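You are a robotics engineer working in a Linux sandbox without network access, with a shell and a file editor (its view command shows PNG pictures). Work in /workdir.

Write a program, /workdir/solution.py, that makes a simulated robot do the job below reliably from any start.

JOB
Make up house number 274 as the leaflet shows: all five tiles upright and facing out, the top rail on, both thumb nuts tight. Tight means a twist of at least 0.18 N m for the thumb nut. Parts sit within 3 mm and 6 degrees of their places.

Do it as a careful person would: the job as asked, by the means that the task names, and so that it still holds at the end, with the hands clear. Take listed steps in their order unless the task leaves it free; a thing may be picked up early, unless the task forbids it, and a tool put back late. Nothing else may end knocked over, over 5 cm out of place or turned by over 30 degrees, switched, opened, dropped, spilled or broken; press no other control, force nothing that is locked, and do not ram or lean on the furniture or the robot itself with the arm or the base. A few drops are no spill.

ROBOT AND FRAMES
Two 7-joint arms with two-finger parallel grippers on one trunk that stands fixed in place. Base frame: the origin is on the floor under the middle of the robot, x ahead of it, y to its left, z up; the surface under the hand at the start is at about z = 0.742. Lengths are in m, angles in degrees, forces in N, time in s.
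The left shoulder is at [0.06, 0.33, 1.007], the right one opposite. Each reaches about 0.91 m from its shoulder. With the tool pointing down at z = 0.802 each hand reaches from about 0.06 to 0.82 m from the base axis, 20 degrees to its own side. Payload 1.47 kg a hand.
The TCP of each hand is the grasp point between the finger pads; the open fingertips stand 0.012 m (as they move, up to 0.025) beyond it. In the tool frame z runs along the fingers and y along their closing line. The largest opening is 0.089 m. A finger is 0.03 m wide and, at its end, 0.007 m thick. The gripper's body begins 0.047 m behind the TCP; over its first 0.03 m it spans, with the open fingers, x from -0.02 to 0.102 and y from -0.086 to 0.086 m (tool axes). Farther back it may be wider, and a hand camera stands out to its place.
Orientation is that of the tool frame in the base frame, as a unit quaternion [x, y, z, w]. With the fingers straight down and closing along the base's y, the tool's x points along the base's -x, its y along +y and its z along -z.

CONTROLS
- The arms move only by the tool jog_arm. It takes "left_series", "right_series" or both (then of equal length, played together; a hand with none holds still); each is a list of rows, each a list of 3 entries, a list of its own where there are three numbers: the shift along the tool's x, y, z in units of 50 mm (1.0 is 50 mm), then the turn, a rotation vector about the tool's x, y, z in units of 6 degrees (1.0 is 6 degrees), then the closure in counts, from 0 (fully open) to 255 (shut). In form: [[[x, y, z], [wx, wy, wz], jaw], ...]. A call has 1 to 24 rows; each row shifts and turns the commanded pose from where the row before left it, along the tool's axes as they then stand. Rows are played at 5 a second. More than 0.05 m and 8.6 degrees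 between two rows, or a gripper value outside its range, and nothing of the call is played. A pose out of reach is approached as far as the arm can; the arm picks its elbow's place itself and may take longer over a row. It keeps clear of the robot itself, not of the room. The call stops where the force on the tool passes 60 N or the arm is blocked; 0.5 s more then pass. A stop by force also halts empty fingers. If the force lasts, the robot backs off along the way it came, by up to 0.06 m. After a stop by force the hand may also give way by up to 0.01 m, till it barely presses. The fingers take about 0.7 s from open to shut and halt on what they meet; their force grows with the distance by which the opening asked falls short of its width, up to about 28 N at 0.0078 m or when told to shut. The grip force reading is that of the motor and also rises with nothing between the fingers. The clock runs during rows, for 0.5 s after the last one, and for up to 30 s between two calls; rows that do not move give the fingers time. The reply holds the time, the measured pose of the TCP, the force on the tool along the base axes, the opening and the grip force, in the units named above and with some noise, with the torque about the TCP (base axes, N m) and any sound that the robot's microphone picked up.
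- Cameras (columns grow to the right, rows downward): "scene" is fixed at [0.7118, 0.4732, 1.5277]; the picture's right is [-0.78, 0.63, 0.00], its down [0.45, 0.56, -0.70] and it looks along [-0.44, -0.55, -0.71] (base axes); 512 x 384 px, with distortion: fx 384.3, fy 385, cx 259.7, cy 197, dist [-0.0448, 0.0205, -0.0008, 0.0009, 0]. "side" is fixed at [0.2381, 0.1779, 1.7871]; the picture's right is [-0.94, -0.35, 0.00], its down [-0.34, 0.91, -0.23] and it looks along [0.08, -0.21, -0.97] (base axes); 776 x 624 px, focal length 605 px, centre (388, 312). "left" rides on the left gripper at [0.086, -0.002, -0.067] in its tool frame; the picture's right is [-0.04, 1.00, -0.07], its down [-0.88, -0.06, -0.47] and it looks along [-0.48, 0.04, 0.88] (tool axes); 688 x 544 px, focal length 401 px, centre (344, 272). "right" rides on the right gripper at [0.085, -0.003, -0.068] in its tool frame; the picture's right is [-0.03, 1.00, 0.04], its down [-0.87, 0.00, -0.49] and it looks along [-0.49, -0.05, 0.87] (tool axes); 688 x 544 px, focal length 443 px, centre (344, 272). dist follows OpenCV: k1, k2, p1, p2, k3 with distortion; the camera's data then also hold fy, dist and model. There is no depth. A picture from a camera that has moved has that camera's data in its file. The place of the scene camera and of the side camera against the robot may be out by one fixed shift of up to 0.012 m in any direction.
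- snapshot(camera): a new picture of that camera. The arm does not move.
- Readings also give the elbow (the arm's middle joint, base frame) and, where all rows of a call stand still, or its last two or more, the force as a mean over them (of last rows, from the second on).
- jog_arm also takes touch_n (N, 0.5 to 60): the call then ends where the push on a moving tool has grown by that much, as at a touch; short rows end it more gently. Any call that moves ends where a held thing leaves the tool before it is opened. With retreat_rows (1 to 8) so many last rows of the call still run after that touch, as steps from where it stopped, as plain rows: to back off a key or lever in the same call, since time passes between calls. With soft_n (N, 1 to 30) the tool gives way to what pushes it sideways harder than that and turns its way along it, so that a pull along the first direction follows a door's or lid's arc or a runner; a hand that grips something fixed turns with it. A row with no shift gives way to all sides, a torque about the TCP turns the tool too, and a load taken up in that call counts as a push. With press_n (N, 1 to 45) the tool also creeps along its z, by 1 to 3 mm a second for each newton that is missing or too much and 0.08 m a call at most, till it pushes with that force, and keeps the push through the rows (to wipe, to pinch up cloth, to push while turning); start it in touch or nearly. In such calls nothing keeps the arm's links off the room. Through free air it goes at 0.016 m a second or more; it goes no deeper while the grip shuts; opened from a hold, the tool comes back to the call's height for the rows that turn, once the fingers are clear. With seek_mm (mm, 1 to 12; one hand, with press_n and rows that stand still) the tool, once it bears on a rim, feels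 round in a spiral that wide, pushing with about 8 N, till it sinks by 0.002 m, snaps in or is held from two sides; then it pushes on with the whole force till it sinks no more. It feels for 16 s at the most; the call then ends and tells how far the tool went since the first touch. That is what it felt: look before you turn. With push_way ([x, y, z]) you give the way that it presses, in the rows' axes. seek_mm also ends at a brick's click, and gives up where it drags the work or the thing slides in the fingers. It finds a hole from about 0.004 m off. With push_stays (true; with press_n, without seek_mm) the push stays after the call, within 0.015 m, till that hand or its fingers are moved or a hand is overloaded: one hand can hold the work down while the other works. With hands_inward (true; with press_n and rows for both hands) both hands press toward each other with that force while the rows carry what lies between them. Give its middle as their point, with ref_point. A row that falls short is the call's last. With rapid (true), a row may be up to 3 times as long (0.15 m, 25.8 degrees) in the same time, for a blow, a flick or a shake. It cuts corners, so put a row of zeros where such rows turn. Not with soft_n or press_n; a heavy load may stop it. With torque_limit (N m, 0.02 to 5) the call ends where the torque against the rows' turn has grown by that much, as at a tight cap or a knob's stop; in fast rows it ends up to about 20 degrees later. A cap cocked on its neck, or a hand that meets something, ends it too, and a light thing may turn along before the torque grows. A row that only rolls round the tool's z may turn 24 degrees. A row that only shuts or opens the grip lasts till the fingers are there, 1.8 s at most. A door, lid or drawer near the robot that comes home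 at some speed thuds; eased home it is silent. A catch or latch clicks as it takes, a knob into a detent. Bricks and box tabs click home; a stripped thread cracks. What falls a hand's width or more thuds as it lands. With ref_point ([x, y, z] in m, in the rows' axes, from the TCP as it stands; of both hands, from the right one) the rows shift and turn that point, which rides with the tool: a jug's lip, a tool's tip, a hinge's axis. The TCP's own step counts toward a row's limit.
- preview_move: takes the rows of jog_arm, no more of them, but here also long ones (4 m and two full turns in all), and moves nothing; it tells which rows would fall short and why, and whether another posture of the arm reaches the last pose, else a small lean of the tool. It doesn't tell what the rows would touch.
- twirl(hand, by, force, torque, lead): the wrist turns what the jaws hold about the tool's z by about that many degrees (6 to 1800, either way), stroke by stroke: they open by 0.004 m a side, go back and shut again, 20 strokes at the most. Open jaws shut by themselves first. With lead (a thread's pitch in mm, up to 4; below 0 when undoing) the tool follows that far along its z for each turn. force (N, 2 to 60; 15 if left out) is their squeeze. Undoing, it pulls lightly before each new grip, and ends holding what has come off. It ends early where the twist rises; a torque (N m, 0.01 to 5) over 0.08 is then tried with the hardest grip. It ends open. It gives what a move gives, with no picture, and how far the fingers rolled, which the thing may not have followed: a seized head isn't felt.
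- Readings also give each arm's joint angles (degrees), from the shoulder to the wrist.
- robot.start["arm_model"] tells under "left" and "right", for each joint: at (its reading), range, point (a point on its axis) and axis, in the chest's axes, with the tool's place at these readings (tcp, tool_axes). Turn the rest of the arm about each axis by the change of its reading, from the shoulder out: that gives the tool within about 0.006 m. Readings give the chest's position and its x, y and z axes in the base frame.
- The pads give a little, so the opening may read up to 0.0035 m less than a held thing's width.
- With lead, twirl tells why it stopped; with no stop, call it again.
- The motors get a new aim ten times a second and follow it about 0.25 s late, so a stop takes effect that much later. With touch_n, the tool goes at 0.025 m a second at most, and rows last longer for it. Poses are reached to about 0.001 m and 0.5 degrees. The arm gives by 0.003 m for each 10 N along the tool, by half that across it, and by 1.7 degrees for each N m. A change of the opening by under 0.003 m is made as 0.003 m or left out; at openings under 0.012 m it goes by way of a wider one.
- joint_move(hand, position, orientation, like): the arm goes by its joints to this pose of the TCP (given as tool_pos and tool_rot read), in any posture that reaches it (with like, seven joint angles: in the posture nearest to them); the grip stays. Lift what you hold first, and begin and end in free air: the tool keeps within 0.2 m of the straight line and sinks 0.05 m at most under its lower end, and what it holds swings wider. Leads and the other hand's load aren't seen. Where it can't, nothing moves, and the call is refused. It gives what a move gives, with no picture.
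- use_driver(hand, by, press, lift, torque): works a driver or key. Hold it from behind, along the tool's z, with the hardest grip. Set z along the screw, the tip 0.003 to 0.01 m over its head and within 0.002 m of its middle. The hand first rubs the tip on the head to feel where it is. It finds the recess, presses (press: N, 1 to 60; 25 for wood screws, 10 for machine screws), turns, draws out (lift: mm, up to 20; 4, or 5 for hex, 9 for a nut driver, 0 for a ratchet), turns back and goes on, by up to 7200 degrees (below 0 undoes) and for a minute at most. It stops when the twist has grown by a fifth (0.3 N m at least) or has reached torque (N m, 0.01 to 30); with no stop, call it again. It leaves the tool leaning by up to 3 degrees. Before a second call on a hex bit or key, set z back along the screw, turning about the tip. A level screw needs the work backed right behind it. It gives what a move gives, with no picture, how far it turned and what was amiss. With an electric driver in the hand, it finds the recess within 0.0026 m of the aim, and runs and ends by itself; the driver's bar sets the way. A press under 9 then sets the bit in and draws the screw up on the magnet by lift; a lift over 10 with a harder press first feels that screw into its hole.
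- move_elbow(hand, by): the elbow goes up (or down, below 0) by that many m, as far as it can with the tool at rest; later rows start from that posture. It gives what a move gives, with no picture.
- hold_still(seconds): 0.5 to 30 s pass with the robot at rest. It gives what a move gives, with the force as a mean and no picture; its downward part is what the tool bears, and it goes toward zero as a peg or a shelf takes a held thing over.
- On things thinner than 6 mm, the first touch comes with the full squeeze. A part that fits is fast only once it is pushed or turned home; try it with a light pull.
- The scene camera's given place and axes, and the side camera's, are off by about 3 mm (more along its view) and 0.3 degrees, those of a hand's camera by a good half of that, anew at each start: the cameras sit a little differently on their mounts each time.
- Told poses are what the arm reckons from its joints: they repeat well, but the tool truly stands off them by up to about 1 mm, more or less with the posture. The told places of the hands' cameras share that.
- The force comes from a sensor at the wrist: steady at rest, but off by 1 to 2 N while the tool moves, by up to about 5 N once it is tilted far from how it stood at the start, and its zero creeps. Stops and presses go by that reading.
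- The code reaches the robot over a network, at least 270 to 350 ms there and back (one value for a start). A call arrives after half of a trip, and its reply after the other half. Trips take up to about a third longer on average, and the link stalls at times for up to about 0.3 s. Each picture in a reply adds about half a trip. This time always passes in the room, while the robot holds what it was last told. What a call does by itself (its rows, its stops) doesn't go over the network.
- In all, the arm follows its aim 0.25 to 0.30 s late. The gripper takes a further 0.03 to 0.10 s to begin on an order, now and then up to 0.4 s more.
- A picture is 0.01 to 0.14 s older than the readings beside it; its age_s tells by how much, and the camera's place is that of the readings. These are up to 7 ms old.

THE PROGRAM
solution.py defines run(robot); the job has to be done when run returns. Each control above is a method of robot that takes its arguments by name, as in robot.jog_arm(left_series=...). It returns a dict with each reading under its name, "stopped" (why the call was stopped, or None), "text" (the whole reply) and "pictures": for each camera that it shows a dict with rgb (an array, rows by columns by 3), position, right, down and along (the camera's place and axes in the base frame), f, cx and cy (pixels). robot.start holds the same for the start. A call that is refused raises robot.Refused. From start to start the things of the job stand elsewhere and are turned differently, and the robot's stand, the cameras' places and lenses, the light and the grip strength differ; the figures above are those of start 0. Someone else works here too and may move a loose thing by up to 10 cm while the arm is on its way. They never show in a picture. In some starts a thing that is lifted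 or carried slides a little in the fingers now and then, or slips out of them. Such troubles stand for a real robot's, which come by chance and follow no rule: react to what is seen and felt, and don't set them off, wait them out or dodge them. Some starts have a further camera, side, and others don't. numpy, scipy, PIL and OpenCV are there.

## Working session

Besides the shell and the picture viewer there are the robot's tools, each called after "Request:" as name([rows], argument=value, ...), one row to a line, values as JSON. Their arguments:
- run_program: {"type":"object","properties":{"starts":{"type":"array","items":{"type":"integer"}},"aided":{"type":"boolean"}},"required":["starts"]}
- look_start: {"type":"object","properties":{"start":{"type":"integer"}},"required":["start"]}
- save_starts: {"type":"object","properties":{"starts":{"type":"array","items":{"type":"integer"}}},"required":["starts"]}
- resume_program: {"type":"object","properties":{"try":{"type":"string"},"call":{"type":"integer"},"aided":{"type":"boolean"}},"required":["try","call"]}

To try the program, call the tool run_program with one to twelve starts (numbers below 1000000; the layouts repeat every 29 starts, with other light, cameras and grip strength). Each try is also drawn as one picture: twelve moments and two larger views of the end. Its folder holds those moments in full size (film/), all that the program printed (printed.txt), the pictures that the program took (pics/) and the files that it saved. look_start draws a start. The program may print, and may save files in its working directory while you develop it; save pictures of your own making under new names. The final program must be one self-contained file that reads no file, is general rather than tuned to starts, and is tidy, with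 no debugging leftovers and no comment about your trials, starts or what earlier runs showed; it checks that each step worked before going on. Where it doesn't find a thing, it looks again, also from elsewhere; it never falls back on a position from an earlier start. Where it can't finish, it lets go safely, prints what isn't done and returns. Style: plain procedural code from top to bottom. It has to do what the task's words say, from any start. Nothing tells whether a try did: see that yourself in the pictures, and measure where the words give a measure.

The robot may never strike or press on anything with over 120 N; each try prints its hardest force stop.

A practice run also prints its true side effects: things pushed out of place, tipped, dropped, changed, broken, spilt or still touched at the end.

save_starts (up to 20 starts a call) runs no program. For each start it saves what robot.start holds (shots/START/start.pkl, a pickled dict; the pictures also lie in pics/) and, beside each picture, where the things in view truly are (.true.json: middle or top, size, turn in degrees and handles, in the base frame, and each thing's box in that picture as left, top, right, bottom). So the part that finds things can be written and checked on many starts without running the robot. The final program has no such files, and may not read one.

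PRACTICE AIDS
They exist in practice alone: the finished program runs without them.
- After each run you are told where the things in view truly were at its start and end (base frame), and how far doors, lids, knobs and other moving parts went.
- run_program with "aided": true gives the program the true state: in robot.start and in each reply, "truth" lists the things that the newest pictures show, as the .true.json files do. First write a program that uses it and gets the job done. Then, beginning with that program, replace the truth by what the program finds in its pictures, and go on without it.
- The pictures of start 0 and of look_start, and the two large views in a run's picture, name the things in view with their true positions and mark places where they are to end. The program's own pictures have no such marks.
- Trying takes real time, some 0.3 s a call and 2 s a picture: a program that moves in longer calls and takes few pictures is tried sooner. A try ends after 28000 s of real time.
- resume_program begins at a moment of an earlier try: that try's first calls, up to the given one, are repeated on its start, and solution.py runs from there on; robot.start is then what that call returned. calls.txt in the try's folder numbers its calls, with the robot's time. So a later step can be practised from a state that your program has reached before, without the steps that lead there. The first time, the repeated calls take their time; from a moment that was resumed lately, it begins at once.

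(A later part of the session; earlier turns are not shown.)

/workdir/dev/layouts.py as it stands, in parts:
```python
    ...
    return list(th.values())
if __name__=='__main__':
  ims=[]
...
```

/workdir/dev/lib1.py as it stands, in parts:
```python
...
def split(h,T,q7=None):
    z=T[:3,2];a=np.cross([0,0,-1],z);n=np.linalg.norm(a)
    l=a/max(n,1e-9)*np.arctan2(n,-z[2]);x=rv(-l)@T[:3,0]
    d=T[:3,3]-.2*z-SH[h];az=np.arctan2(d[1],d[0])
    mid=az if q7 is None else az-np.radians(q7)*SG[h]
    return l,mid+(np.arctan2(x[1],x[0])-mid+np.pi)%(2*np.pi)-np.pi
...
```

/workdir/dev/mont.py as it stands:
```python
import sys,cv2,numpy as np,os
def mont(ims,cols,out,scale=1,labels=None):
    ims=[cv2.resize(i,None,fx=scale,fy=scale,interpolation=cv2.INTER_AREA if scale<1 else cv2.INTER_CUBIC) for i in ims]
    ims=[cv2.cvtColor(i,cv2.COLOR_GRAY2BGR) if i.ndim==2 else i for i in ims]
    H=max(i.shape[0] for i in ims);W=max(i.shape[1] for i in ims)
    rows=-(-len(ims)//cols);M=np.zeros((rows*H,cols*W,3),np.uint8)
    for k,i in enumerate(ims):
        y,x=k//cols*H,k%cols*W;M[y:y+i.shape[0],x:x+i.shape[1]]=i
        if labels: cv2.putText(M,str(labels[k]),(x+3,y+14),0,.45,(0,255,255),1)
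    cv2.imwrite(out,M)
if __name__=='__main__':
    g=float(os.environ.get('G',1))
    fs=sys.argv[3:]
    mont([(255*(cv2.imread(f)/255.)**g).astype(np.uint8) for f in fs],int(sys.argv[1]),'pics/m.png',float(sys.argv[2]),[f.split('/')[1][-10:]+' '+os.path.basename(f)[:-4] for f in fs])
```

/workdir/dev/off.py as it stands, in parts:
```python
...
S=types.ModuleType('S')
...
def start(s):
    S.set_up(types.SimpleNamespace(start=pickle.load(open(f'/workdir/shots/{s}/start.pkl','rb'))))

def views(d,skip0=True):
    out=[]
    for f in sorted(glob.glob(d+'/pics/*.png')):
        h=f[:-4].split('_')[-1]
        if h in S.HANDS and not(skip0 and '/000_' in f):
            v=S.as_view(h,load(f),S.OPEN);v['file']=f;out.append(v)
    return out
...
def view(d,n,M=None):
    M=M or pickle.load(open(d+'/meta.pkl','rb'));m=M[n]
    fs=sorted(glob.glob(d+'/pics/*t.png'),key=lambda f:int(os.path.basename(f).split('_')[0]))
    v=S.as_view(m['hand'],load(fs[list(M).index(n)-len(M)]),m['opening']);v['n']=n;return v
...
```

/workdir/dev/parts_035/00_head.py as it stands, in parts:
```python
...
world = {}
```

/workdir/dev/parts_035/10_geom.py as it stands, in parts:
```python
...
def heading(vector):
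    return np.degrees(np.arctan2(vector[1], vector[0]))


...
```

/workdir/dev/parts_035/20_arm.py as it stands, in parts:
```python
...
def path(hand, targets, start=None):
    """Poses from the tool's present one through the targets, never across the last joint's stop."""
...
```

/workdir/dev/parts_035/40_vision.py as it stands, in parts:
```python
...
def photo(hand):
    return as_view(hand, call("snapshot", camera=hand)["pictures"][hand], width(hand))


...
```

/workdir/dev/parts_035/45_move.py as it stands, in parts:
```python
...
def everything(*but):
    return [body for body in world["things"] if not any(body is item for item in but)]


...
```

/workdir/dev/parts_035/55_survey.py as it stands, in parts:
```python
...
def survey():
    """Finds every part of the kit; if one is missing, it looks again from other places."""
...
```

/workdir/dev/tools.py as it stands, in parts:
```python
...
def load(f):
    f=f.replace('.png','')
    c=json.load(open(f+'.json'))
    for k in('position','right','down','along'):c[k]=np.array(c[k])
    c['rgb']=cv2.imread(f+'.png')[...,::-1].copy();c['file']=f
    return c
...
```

Request:
run_program(starts=[1001,1002,1003,1004,1005,1006,1007,1008,1009,1010,1011,1012])

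```text
start 1001: the program ran to its end; ended at 1364 s after 544 calls; force stops 0; side effects: none; picture: runs/036_start1001/film.png
truly, at the start (base frame, m): sprig tile middle [0.412, 0.038, 0.778], turned 143.0 degrees; number two tile middle [0.524, -0.045, 0.778], turned 143.0 degrees; number seven tile middle [0.696, -0.2, 0.778], turned 138.0 degrees; number four tile middle [0.356, 0.08, 0.778], turned 143.0 degrees; sprig tile middle [0.644, -0.153, 0.778], turned 138.0 degrees; top rail middle [0.604, 0.066, 0.75], turned -52.0 degrees; thumb nut middle [0.473, 0.162, 0.739], turned 28.0 degrees; thumb nut middle [0.875, -0.092, 0.739], turned 160.0 degrees; number nine tile middle [0.468, -0.003, 0.778], turned -37.0 degrees; number one tile middle [0.593, -0.106, 0.778], turned -42.0 degrees; slotted holder middle [0.44, 0.017, 0.742], turned -37.0 degrees; slotted holder middle [0.67, -0.177, 0.742], turned -42.0 degrees; number five tile middle [0.747, -0.247, 0.778], turned -42.0 degrees
truly, at the end (base frame, m): sprig tile middle [0.626, 0.148, 0.794], turned -45.0 degrees; number two tile middle [0.664, 0.11, 0.794], turned -45.0 degrees; number seven tile middle [0.703, 0.072, 0.794], turned -45.0 degrees; number four tile middle [0.741, 0.034, 0.794], turned -45.0 degrees; sprig tile middle [0.78, -0.005, 0.794], turned -45.0 degrees; top rail middle [0.702, 0.071, 0.848], turned -45.0 degrees; thumb nut middle [0.6, 0.173, 0.848], turned -87.0 degrees; thumb nut middle [0.806, -0.032, 0.848], turned 69.0 degrees
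A part slipped out of the fingers; looking for it.
Done: the five tiles and the rail are in place, and both nuts are tight.

start 1002: the program ran to its end; ended at 795 s after 351 calls; force stops 0; side effects: none; picture: runs/036_start1002/film.png
truly, at the start (base frame, m): sprig tile middle [0.378, 0.132, 0.791], turned -92.0 degrees; number two tile middle [0.382, -0.312, 0.791], turned 96.0 degrees; number seven tile middle [0.376, -0.242, 0.791], turned 96.0 degrees; number four tile middle [0.376, 0.062, 0.791], turned -92.0 degrees; sprig tile middle [0.371, -0.079, 0.791], turned 87.0 degrees; top rail middle [0.496, -0.005, 0.763], turned 83.0 degrees; thumb nut middle [0.521, 0.253, 0.751], turned -121.0 degrees; thumb nut middle [0.588, -0.338, 0.751], turned 6.0 degrees; number one tile middle [0.369, -0.172, 0.791], turned -84.0 degrees; number nine tile middle [0.373, -0.009, 0.791], turned -92.0 degrees; slotted holder middle [0.379, -0.277, 0.755], turned -84.0 degrees; slotted holder middle [0.374, 0.027, 0.755], turned -92.0 degrees; number five tile middle [0.389, -0.382, 0.791], turned -84.0 degrees; sign frame middle [0.602, -0.087, 0.81], turned -88.0 degrees
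truly, at the end (base frame, m): sprig tile middle [0.597, 0.022, 0.807], turned -88.0 degrees; number two tile middle [0.6, -0.033, 0.807], turned -88.0 degrees; number seven tile middle [0.602, -0.087, 0.807], turned -88.0 degrees; number four tile middle [0.604, -0.141, 0.807], turned -88.0 degrees; sprig tile middle [0.605, -0.197, 0.807], turned -88.0 degrees; top rail middle [0.602, -0.086, 0.861], turned 92.0 degrees; thumb nut middle [0.597, 0.059, 0.861], turned 24.0 degrees; thumb nut middle [0.607, -0.233, 0.861], turned 20.0 degrees; number five tile middle [0.389, -0.382, 0.791], turned -84.0 degrees; slotted holder middle [0.379, -0.277, 0.755], turned -84.0 degrees; star piece middle [0.482, -0.624, 0.751], turned -58.0 degrees
Done: the five tiles and the rail are in place, and both nuts are tight.

start 1003: the program ran to its end; ended at 981 s after 409 calls; force stops 0; side effects: none; picture: runs/036_start1003/film.png
truly, at the start (base frame, m): sprig tile middle [0.346, 0.134, 0.784], turned 137.0 degrees; number two tile middle [0.594, -0.191, 0.784], turned 123.0 degrees; number seven tile middle [0.452, 0.034, 0.784], turned 138.0 degrees; number four tile middle [0.293, 0.183, 0.784], turned 137.0 degrees; sprig tile middle [0.634, -0.252, 0.784], turned 124.0 degrees; top rail middle [0.622, 0.01, 0.755], turned -59.0 degrees; thumb nut middle [0.485, 0.169, 0.743], turned 48.0 degrees; thumb nut middle [0.729, -0.188, 0.743], turned 67.0 degrees; number one tile middle [0.553, -0.131, 0.784], turned -56.0 degrees; number nine tile middle [0.399, 0.084, 0.784], turned -43.0 degrees; slotted holder middle [0.373, 0.109, 0.747], turned -43.0 degrees; slotted holder middle [0.614, -0.221, 0.747], turned -56.0 degrees;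 number five tile middle [0.675, -0.312, 0.784], turned -56.0 degrees; sign frame middle [0.68, 0.062, 0.804], turned -52.0 degrees
truly, at the end (base frame, m): sprig tile middle [0.611, 0.151, 0.801], turned -52.0 degrees; number two tile middle [0.646, 0.106, 0.801], turned -52.0 degrees; number seven tile middle [0.681, 0.062, 0.801], turned -52.0 degrees; number four tile middle [0.715, 0.018, 0.801], turned -52.0 degrees; sprig tile middle [0.75, -0.027, 0.801], turned -52.0 degrees; top rail middle [0.68, 0.062, 0.857], turned -52.0 degrees; thumb nut middle [0.587, 0.181, 0.857], turned -77.0 degrees; thumb nut middle [0.774, -0.057, 0.857], turned 125.0 degrees
Done: the five tiles and the rail are in place, and both nuts are tight.

start 1004: the program ran to its end; ended at 1221 s after 482 calls; force stops 0; side effects: none; picture: runs/036_start1004/film.png
truly, at the start (base frame, m): sprig tile middle [0.541, -0.139, 0.788], turned 96.0 degrees; number two tile middle [0.511, 0.256, 0.788], turned 91.0 degrees; number seven tile middle [0.512, 0.183, 0.788], turned 91.0 degrees; number four tile middle [0.515, 0.036, 0.788], turned 91.0 degrees; sprig tile middle [0.55, -0.212, 0.788], turned 96.0 degrees; top rail middle [0.626, -0.207, 0.759], turned -84.0 degrees; thumb nut middle [0.596, 0.178, 0.746], turned -57.0 degrees; thumb nut middle [0.761, -0.301, 0.746], turned -20.0 degrees; number one tile middle [0.533, -0.067, 0.788], turned -84.0 degrees; slotted holder middle [0.546, -0.176, 0.75], turned -84.0 degrees; number five tile middle [0.558, -0.285, 0.788], turned -84.0 degrees; number nine tile middle [0.513, 0.11, 0.788], turned -89.0 degrees; slotted holder middle [0.513, 0.146, 0.75], turned -89.0 degrees; sign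 frame middle [0.742, -0.019, 0.808], turned -87.0 degrees
truly, at the end (base frame, m): sprig tile middle [0.748, -0.134, 0.805], turned -87.0 degrees; number two tile middle [0.74, 0.037, 0.805], turned -87.0 degrees; number seven tile middle [0.742, -0.02, 0.805], turned -87.0 degrees; number four tile middle [0.746, -0.077, 0.805], turned -87.0 degrees; sprig tile middle [0.737, 0.095, 0.805], turned -87.0 degrees; top rail middle [0.742, -0.019, 0.861], turned -87.0 degrees; thumb nut middle [0.735, 0.133, 0.861], turned 154.0 degrees; thumb nut middle [0.749, -0.172, 0.861], turned -88.0 degrees; corner piece middle [0.515, -0.571, 0.746], turned -120.0 degrees
A part slipped out of the fingers; looking for it.
Done: the five tiles and the rail are in place, and both nuts are tight.

start 1005: the program ran to its end; ended at 1110 s after 448 calls; force stops 0; side effects: none; picture: runs/036_start1005/film.png
truly, at the start (base frame, m): sprig tile middle [0.573, -0.141, 0.779], turned 95.0 degrees; number two tile middle [0.618, 0.225, 0.779], turned -98.0 degrees; number seven tile middle [0.598, 0.087, 0.779], turned -97.0 degrees; number four tile middle [0.627, 0.294, 0.779], turned 82.0 degrees; sprig tile middle [0.579, -0.21, 0.779], turned 96.0 degrees; top rail middle [0.677, 0.001, 0.751], turned -101.0 degrees; thumb nut middle [0.753, 0.171, 0.74], turned -6.0 degrees; thumb nut middle [0.701, -0.185, 0.74], turned 57.0 degrees; number one tile middle [0.566, -0.072, 0.779], turned -84.0 degrees; number five tile middle [0.586, -0.28, 0.779], turned -84.0 degrees; slotted holder middle [0.576, -0.176, 0.743], turned -84.0 degrees; number nine tile middle [0.608, 0.156, 0.779], turned -98.0 degrees; slotted holder middle [0.613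, 0.191, 0.743], turned -98.0 degrees
truly, at the end (base frame, m): sprig tile middle [0.809, 0.118, 0.795], turned -97.0 degrees; number two tile middle [0.803, 0.064, 0.795], turned -97.0 degrees; number seven tile middle [0.797, 0.01, 0.795], turned -97.0 degrees; number four tile middle [0.79, -0.044, 0.795], turned -97.0 degrees; sprig tile middle [0.784, -0.098, 0.795], turned -97.0 degrees; top rail middle [0.797, 0.011, 0.849], turned -97.0 degrees; thumb nut middle [0.813, 0.154, 0.849], turned -116.0 degrees; thumb nut middle [0.779, -0.135, 0.849], turned 20.0 degrees; corner piece middle [0.496, -0.562, 0.739], turned -67.0 degrees
Done: the five tiles and the rail are in place, and both nuts are tight.

start 1006: the program ran to its end; ended at 730 s after 323 calls; force stops 0; side effects: none; picture: runs/036_start1006/film.png
truly, at the start (base frame, m): sprig tile middle [0.317, -0.08, 0.793], turned 103.0 degrees; number two tile middle [0.332, -0.145, 0.793], turned -77.0 degrees; number seven tile middle [0.4, -0.639, 0.793], turned 91.0 degrees; number four tile middle [0.362, -0.277, 0.793], turned -77.0 degrees; sprig tile middle [0.399, -0.572, 0.793], turned 91.0 degrees; top rail middle [0.467, -0.344, 0.766], turned -75.0 degrees; thumb nut middle [0.465, 0.01, 0.755], turned 49.0 degrees; thumb nut middle [0.607, -0.556, 0.755], turned -118.0 degrees; number one tile middle [0.398, -0.504, 0.793], turned -89.0 degrees; slotted holder middle [0.399, -0.606, 0.759], turned -89.0 degrees; number nine tile middle [0.347, -0.211, 0.793], turned -77.0 degrees; number five tile middle [0.4, -0.707, 0.793], turned -89.0 degrees; sign frame middle [0.583, -0.332, 0.811], turned -84.0 degrees; slotted holder middle [0.339, -0.178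, 0.759], turned -77.0 degrees
truly, at the end (base frame, m): sprig tile middle [0.573, -0.228, 0.809], turned -84.0 degrees; number two tile middle [0.578, -0.28, 0.809], turned -84.0 degrees; number seven tile middle [0.584, -0.331, 0.809], turned -84.0 degrees; number four tile middle [0.588, -0.385, 0.809], turned -84.0 degrees; sprig tile middle [0.593, -0.436, 0.809], turned -84.0 degrees; top rail middle [0.583, -0.333, 0.86], turned -85.0 degrees; thumb nut middle [0.57, -0.192, 0.86], turned 39.0 degrees; thumb nut middle [0.597, -0.472, 0.86], turned -112.0 degrees; number one tile middle [0.398, -0.504, 0.793], turned -89.0 degrees; slotted holder middle [0.399, -0.606, 0.759], turned -89.0 degrees; number five tile middle [0.4, -0.707, 0.793], turned -89.0 degrees; number nine tile middle [0.347, -0.211, 0.793], turned -77.0 degrees
truly, parts that move: door turns from 0 (shut) to 100 (open) degrees: 0 at the start, 0 to 0 on the way, 0 at the end
Done: the five tiles and the rail are in place, and both nuts are tight.

start 1007: the program ran to its end; ended at 1245 s after 538 calls; force stops 0; side effects: none; picture: runs/036_start1007/film.png
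truly, at the start (base frame, m): sprig tile middle [0.428, 0.072, 0.787], turned 144.0 degrees; number two tile middle [0.728, -0.224, 0.787], turned -39.0 degrees; number seven tile middle [0.368, 0.116, 0.787], turned 145.0 degrees; number four tile middle [0.671, -0.178, 0.787], turned 140.0 degrees; sprig tile middle [0.547, -0.016, 0.787], turned 145.0 degrees; top rail middle [0.58, 0.091, 0.758], turned -36.0 degrees; thumb nut middle [0.567, 0.399, 0.746], turned 50.0 degrees; thumb nut middle [0.751, -0.056, 0.746], turned -120.0 degrees; number nine tile middle [0.487, 0.028, 0.787], turned -36.0 degrees; slotted holder middle [0.458, 0.05, 0.75], turned -36.0 degrees; sign frame middle [0.72, 0.096, 0.808], turned -46.0 degrees
truly, at the end (base frame, m): sprig tile middle [0.64, 0.178, 0.805], turned -46.0 degrees; number two tile middle [0.681, 0.137, 0.805], turned -46.0 degrees; number seven tile middle [0.721, 0.096, 0.805], turned -46.0 degrees; number four tile middle [0.76, 0.055, 0.805], turned -46.0 degrees; sprig tile middle [0.801, 0.013, 0.805], turned -46.0 degrees; top rail middle [0.721, 0.095, 0.861], turned -46.0 degrees; thumb nut middle [0.612, 0.207, 0.861], turned -142.0 degrees; thumb nut middle [0.827, -0.014, 0.861], turned 169.0 degrees
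truly, parts that move: door lever turns from 0 (shut) to 40 (open) degrees: -0 at the start, -0 to -0 on the way, -0 at the end
Done: the five tiles and the rail are in place, and both nuts are tight.

start 1008: the program did not end by itself; ended at 53 s after 24 calls; force stops 0; side effects: none; picture: runs/036_start1008/film.png
truly, at the start (base frame, m): sprig tile middle [0.472, 0.243, 0.799], turned 75.0 degrees; number two tile middle [0.431, 0.094, 0.799], turned 75.0 degrees; number seven tile middle [0.428, -0.133, 0.799], turned 81.0 degrees; number four tile middle [0.492, 0.318, 0.799], turned 75.0 degrees; sprig tile middle [0.417, -0.209, 0.799], turned 81.0 degrees; top rail middle [0.531, -0.034, 0.768], turned 80.0 degrees; thumb nut middle [0.743, 0.204, 0.755], turned 164.0 degrees; thumb nut middle [0.57, -0.242, 0.755], turned 127.0 degrees; number nine tile middle [0.451, 0.169, 0.799], turned -105.0 degrees; number five tile middle [0.406, -0.286, 0.799], turned -99.0 degrees; number one tile middle [0.44, -0.056, 0.799], turned -99.0 degrees; slotted holder middle [0.462, 0.206, 0.759], turned -105.0 degrees; slotted holder middle [0.423, -0.171, 0.759], turned -99.0 degrees; sign frame middle [0.65, -0.039, 0.82], turned -97.0 degrees
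truly, at the end (base frame, m): sprig tile middle [0.472, 0.243, 0.799], turned 75.0 degrees; number two tile middle [0.431, 0.094, 0.799], turned 75.0 degrees; number seven tile middle [0.428, -0.133, 0.799], turned 81.0 degrees; number four tile middle [0.492, 0.318, 0.799], turned 75.0 degrees; sprig tile middle [0.417, -0.209, 0.799], turned 81.0 degrees; top rail middle [0.531, -0.034, 0.768], turned 80.0 degrees; thumb nut middle [0.743, 0.204, 0.755], turned 164.0 degrees; thumb nut middle [0.57, -0.242, 0.755], turned 127.0 degrees; number nine tile middle [0.451, 0.169, 0.799], turned -105.0 degrees; slotted holder middle [0.462, 0.206, 0.759], turned -105.0 degrees; corner piece middle [0.382, -0.593, 0.754], turned -135.0 degrees; number five tile middle [0.406, -0.286, 0.799], turned -99.0 degrees

start 1009: the program ran to its end; ended at 821 s after 349 calls; force stops 0; side effects: none; picture: runs/036_start1009/film.png
truly, at the start (base frame, m): sprig tile middle [0.323, -0.142, 0.792], turned 82.0 degrees; number two tile middle [0.306, -0.275, 0.792], turned 82.0 degrees; number seven tile middle [0.332, -0.075, 0.792], turned 84.0 degrees; number four tile middle [0.279, -0.616, 0.792], turned 70.0 degrees; sprig tile middle [0.3, -0.553, 0.792], turned 71.0 degrees; top rail middle [0.435, -0.416, 0.765], turned -104.0 degrees; thumb nut middle [0.49, -0.144, 0.754], turned -47.0 degrees; thumb nut middle [0.439, -0.635, 0.754], turned 58.0 degrees; number one tile middle [0.322, -0.489, 0.792], turned -109.0 degrees; number nine tile middle [0.314, -0.208, 0.792], turned -98.0 degrees; slotted holder middle [0.319, -0.175, 0.758], turned -98.0 degrees; sign frame middle [0.507, -0.397, 0.81], turned -94.0 degrees; slotted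 holder middle [0.29, -0.585, 0.758], turned -109.0 degrees; number five tile middle [0.257, -0.68, 0.792], turned -109.0 degrees; leaflet middle [0.654, -0.461, 0.876], turned -91.0 degrees
truly, at the end (base frame, m): sprig tile middle [0.499, -0.501, 0.808], turned -94.0 degrees; number two tile middle [0.511, -0.345, 0.808], turned -94.0 degrees; number seven tile middle [0.507, -0.397, 0.808], turned -94.0 degrees; number four tile middle [0.503, -0.449, 0.808], turned -94.0 degrees; sprig tile middle [0.514, -0.292, 0.808], turned -94.0 degrees; top rail middle [0.507, -0.398, 0.859], turned -94.0 degrees; thumb nut middle [0.517, -0.257, 0.859], turned -88.0 degrees; thumb nut middle [0.497, -0.537, 0.859], turned 139.0 degrees; number one tile middle [0.321, -0.489, 0.792], turned -108.0 degrees; slotted holder middle [0.289, -0.584, 0.758], turned -108.0 degrees; number five tile middle [0.257, -0.68, 0.792], turned -108.0 degrees; sign frame middle [0.507, -0.397, 0.81], turned -94.0 degrees; number nine tile middle [0.314, -0.208, 0.792], turned -98.0 degrees
truly, parts that move: door turns from 0 (shut) to 100 (open) degrees: 0 at the start, 0 to 0 on the way, 0 at the end
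Done: the five tiles and the rail are in place, and both nuts are tight.

start 1010: the program ran to its end; ended at 1110 s after 457 calls; force stops 0; side effects: none; picture: runs/036_start1010/film.png
truly, at the start (base frame, m): sprig tile middle [0.523, -0.028, 0.779], turned 121.0 degrees; number two tile middle [0.68, -0.179, 0.779], turned 129.0 degrees; number seven tile middle [0.448, 0.095, 0.779], turned -58.0 degrees; number four tile middle [0.727, -0.234, 0.779], turned 129.0 degrees; sprig tile middle [0.411, 0.157, 0.779], turned 123.0 degrees; top rail middle [0.686, -0.056, 0.751], turned -49.0 degrees; thumb nut middle [0.509, 0.15, 0.739], turned 122.0 degrees; thumb nut middle [0.632, 0.067, 0.739], turned 150.0 degrees; number nine tile middle [0.486, 0.033, 0.779], turned -59.0 degrees; number one tile middle [0.633, -0.124, 0.779], turned -49.0 degrees; slotted holder middle [0.467, 0.064, 0.743], turned -59.0 degrees; slotted holder middle [0.704, -0.207, 0.743], turned -49.0 degrees; sign frame middle [0.708, 0.096, 0.799], turned -50.0 degrees; number five tile middle [0.774, -0.289, 0.779], turned -49.0 degrees
truly, at the end (base frame, m): sprig tile middle [0.781, 0.01, 0.796], turned -50.0 degrees; number two tile middle [0.672, 0.138, 0.796], turned -50.0 degrees; number seven tile middle [0.708, 0.095, 0.796], turned -50.0 degrees; number four tile middle [0.744, 0.053, 0.796], turned -50.0 degrees; sprig tile middle [0.636, 0.183, 0.796], turned -50.0 degrees; top rail middle [0.708, 0.096, 0.852], turned -50.0 degrees; thumb nut middle [0.611, 0.212, 0.852], turned -44.0 degrees; thumb nut middle [0.805, -0.02, 0.852], turned 136.0 degrees
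Done: the five tiles and the rail are in place, and both nuts are tight.

start 1011: the program ran to its end; ended at 843 s after 359 calls; force stops 0; side effects: none; picture: runs/036_start1011/film.png
truly, at the start (base frame, m): sprig tile middle [0.376, -0.177, 0.797], turned 71.0 degrees; number two tile middle [0.399, 0.167, 0.797], turned -99.0 degrees; number seven tile middle [0.355, -0.249, 0.797], turned -107.0 degrees; number four tile middle [0.375, 0.018, 0.797], turned -99.0 degrees; sprig tile middle [0.411, 0.242, 0.797], turned -97.0 degrees; top rail middle [0.503, -0.009, 0.767], turned -96.0 degrees; thumb nut middle [0.519, 0.238, 0.755], turned 120.0 degrees; thumb nut middle [0.523, -0.353, 0.755], turned -137.0 degrees; number one tile middle [0.398, -0.105, 0.797], turned -107.0 degrees; slotted holder middle [0.366, -0.213, 0.759], turned -107.0 degrees; number five tile middle [0.333, -0.321, 0.797], turned -107.0 degrees; sign frame middle [0.596, -0.062, 0.818], turned -97.0 degrees; number nine tile middle [0.387, 0.093, 0.797], turned -99.0 degrees; slotted holder middle [0.393, 0.13, 0.759], turned -99.0 degrees; leaflet middle [0.724, -0.21, 0.87], turned -104.0 degrees
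truly, at the end (base frame, m): sprig tile middle [0.581, -0.177, 0.815], turned -97.0 degrees; number two tile middle [0.603, -0.003, 0.815], turned -97.0 degrees; number seven tile middle [0.596, -0.061, 0.815], turned -97.0 degrees; number four tile middle [0.589, -0.121, 0.815], turned -97.0 degrees; sprig tile middle [0.61, 0.055, 0.815], turned -97.0 degrees; top rail middle [0.595, -0.061, 0.872], turned -97.0 degrees; thumb nut middle [0.615, 0.094, 0.872], turned 59.0 degrees; thumb nut middle [0.577, -0.217, 0.872], turned 28.0 degrees; number five tile middle [0.333, -0.321, 0.797], turned -107.0 degrees; corner piece middle [0.366, -0.606, 0.754], turned -68.0 degrees; star piece middle [0.477, -0.577, 0.754], turned -58.0 degrees
Done: the five tiles and the rail are in place, and both nuts are tight.

start 1012: the program ran to its end; ended at 1815 s after 1000 calls; force stops 0; side effects: none; picture: runs/036_start1012/film.png
truly, at the start (base frame, m): sprig tile middle [0.342, 0.1, 0.787], turned -39.0 degrees; number two tile middle [0.396, 0.056, 0.787], turned -39.0 degrees; number seven tile middle [0.603, -0.154, 0.787], turned 141.0 degrees; number four tile middle [0.504, -0.03, 0.787], turned 141.0 degrees; sprig tile middle [0.657, -0.197, 0.787], turned 141.0 degrees; top rail middle [0.712, -0.113, 0.76], turned -35.0 degrees; thumb nut middle [0.509, 0.231, 0.748], turned -178.0 degrees; thumb nut middle [0.627, 0.044, 0.748], turned -173.0 degrees; number one tile middle [0.549, -0.11, 0.787], turned -39.0 degrees; number nine tile middle [0.45, 0.013, 0.787], turned -39.0 degrees; slotted holder middle [0.423, 0.035, 0.752], turned -39.0 degrees; slotted holder middle [0.63, -0.176, 0.752], turned -39.0 degrees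; number five tile middle [0.711, -0.241, 0.787], turned -39.0 degrees; leaflet middle [0.756, 0.282, 0.871], turned -48.0 degrees; sign frame middle [0.692, 0.063, 0.806], turned -41.0 degrees
truly, at the end (base frame, m): sprig tile middle [0.611, 0.134, 0.803], turned -41.0 degrees; number two tile middle [0.652, 0.098, 0.803], turned -41.0 degrees; number seven tile middle [0.692, 0.063, 0.803], turned -41.0 degrees; number four tile middle [0.733, 0.028, 0.803], turned -41.0 degrees; sprig tile middle [0.773, -0.009, 0.803], turned -41.0 degrees; top rail middle [0.691, 0.062, 0.856], turned -41.0 degrees; thumb nut middle [0.583, 0.158, 0.856], turned 93.0 degrees; thumb nut middle [0.8, -0.032, 0.856], turned 129.0 degrees
Done: the five tiles and the rail are in place, and both nuts are tight.
```

```bash
cd /workdir; cat > dev/t40.py <<'P'
"survey on a clean run's pictures, with memory peaks"
from off import *
import tracemalloc,resource
d='runs/'+sys.argv[1];s=int(d.split('start')[1])
st=pickle.load(open(f'/workdir/shots/{s%29}/start.pkl','rb'))
start(s%29)
P={h:load(f'{d}/pics/000_{h}.png') for h in S.HANDS}
if os.path.exists(f'shots/{s}/start.pkl'):start(s)
V=views(d)[:8]
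S.glide=lambda *a,**k:None;S.overview=lambda sh:V
tracemalloc.start()
def wrap(n):
    f=getattr(S,n)
    def g(*a,**k):
        tracemalloc.reset_peak();t=time.time();r=f(*a,**k);c,p=tracemalloc.get_traced_memory()
        print(n,'now %d peak %d MB  maxrss %d  %.0fs'%(c>>20,p>>20,resource.getrusage(0).ru_maxrss>>10,time.time()-t));return r
    setattr(S,n,g)
for n in 'trim_by_fingers find_frame find_leaflet find_holders find_rails find_nuts'.split():wrap(n)
print('base',resource.getrusage(0).ru_maxrss>>10)
S.survey()
print(np.array([[*b['pose'][:3,3]*1000,S.heading(b['pose'][:,0])] for b in S.everything() if b['shape'] is not S.TILE]),S.world['scale'])
P
echo ok
```

```text
ok
```

Request:
save_starts(starts=[1008,1012])

```text
shots/1008: start.pkl, pics/000_scene.true.json, pics/000_right.true.json, pics/000_left.true.json, pics/000_side.true.json
shots/1012: start.pkl, pics/000_scene.true.json, pics/000_right.true.json, pics/000_left.true.json, pics/000_side.true.json
```

```bash
cd /workdir; timeout 500 python3 dev/t40.py 036_start1008; cd runs/036_start1012/pics; L=""; for n in 313 499 501 508 689 698 890 899 998; do L="$L $(pwd)/$(ls ${n}_*.png)"; done; cd /workdir; G=0.7 python3 dev/mont.py 3 0.7 $L
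```

```text
base 111
trim_by_fingers now 50 peak 80 MB  maxrss 206  0s
trim_by_fingers now 100 peak 130 MB  maxrss 256  0s
find_frame now 171 peak 244 MB  maxrss 366  33s
find_leaflet now 171 peak 336 MB  maxrss 524  4s
find_holders now 171 peak 301 MB  maxrss 524  2s
find_rails now 171 peak 301 MB  maxrss 524  2s
find_nuts now 171 peak 206 MB  maxrss 524  2s
[[ 649.67   -39.171  748.112  -96.568]
 [ 805.486  -92.742  754.025  -91.754]
 [ 422.808 -171.157  748.112  -98.414]
 [ 461.     205.807  748.112 -105.233]
 [ 531.129  -34.015  748.113  -99.785]
 [ 742.228  203.797  748.112    1.643]
 [ 569.933 -242.431  748.112  179.63 ]] 1.0726821175528853ls: cannot access '313_*.png': No such file or directory
ls: cannot access '499_*.png': No such file or directory
ls: cannot access '501_*.png': No such file or directory
ls: cannot access '508_*.png': No such file or directory
ls: cannot access '689_*.png': No such file or directory
ls: cannot access '698_*.png': No such file or directory
ls: cannot access '890_*.png': No such file or directory
ls: cannot access '899_*.png': No such file or directory
ls: cannot access '998_*.png': No such file or directory
Traceback (most recent call last):
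  File "/workdir/dev/mont.py", line 14, in <module>
    mont([(255*(cv2.imread(f)/255.)**g).astype(np.uint8) for f in fs],int(sys.argv[1]),'pics/m.png',float(sys.argv[2]),[f.split('/')[1][-10:]+' '+os.path.basename(f)[:-4] for f in fs])
                ~~~~~~~~~~~~~^~~~~
TypeError: unsupported operand type(s) for /: 'NoneType' and 'float'
```

View /workdir/pics/m.png

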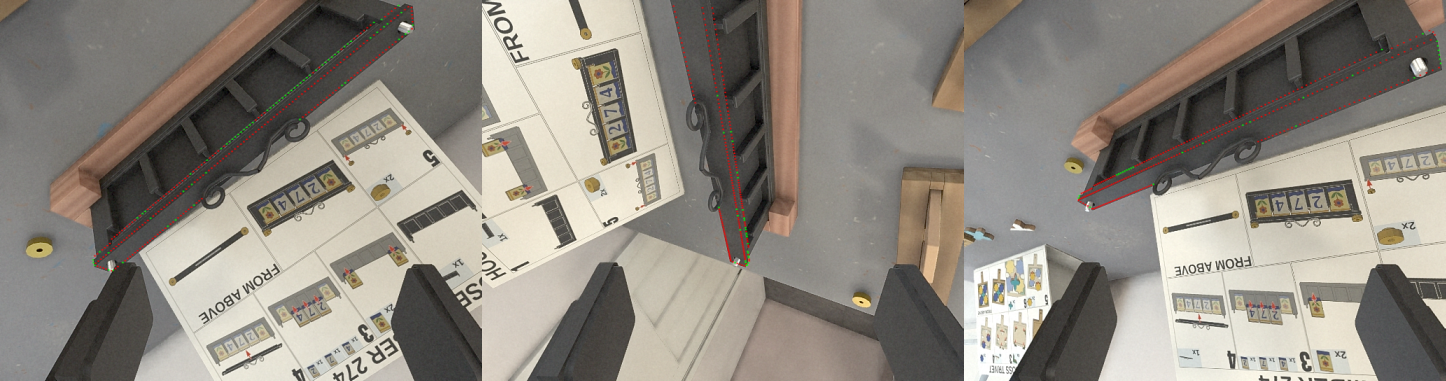

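```bash
cd /workdir; cat > dev/raw.py <<'P'
"raw photos of a clean run by call number"
from off import *
def raw(d,n):
    N=[int(l.split()[0]) for l in open(d+'/calls.txt') if 'snapshot' in l]
    fs=sorted(glob.glob(d+'/pics/*t.png'),key=lambda f:int(os.path.basename(f).split('_')[0]))
    return fs[N.index(n)-len(N)]
if __name__=='__main__':
    d='runs/'+sys.argv[1]
    mont([(255*(cv2.imread(raw(d,int(n)))/255.)**.7).astype(np.uint8) for n in sys.argv[4:]],int(sys.argv[2]),'pics/m.png',float(sys.argv[3]),sys.argv[4:])
P
python3 dev/raw.py 036_start1012 3 0.7 313 499 508 689 698 890 892 899 998; sed -n '298,326p' runs/036_start1012/calls.txt | awk '{printf "%s:%s ",$1,$2}'; echo;  sed -n '899,915p;975,998p' runs/036_start1012/calls.txt | awk '{printf "%s:%s ",$1,$2}'
```

```text
298:728.2 299:729.8 300:730.9 301:733.6 302:735.4 303:739.5 304:743.5 305:745.1 306:746.5 307:748.3 308:752.2 309:752.6 310:754.8 311:755.2 312:757.8 313:758.1 314:759.4 315:760.6 316:761.9 317:765.4 318:766.9 319:769.8 320:771.2 321:772.4 322:773.5 323:774.6 324:775.8 325:776.9 326:778.0 
899:1660.4 900:1661.7 901:1662.8 902:1666.5 903:1668.4 904:1671.2 905:1673.5 906:1674.6 907:1675.8 908:1677.6 909:1678.7 910:1679.8 911:1680.9 912:1682.0 913:1683.1 914:1684.4 915:1685.5 975:1770.4 976:1771.5 977:1772.6 978:1773.7 979:1774.9 980:1776.0 981:1777.4 982:1779.7 983:1782.3 984:1783.9 985:1786.2 986:1787.9 987:1789.0 988:1790.1 989:1791.3 990:1792.4 991:1793.5 992:1794.7 993:1796.2 994:1797.6 995:1799.4 996:1805.2 997:1807.2 998:1807.6 
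```

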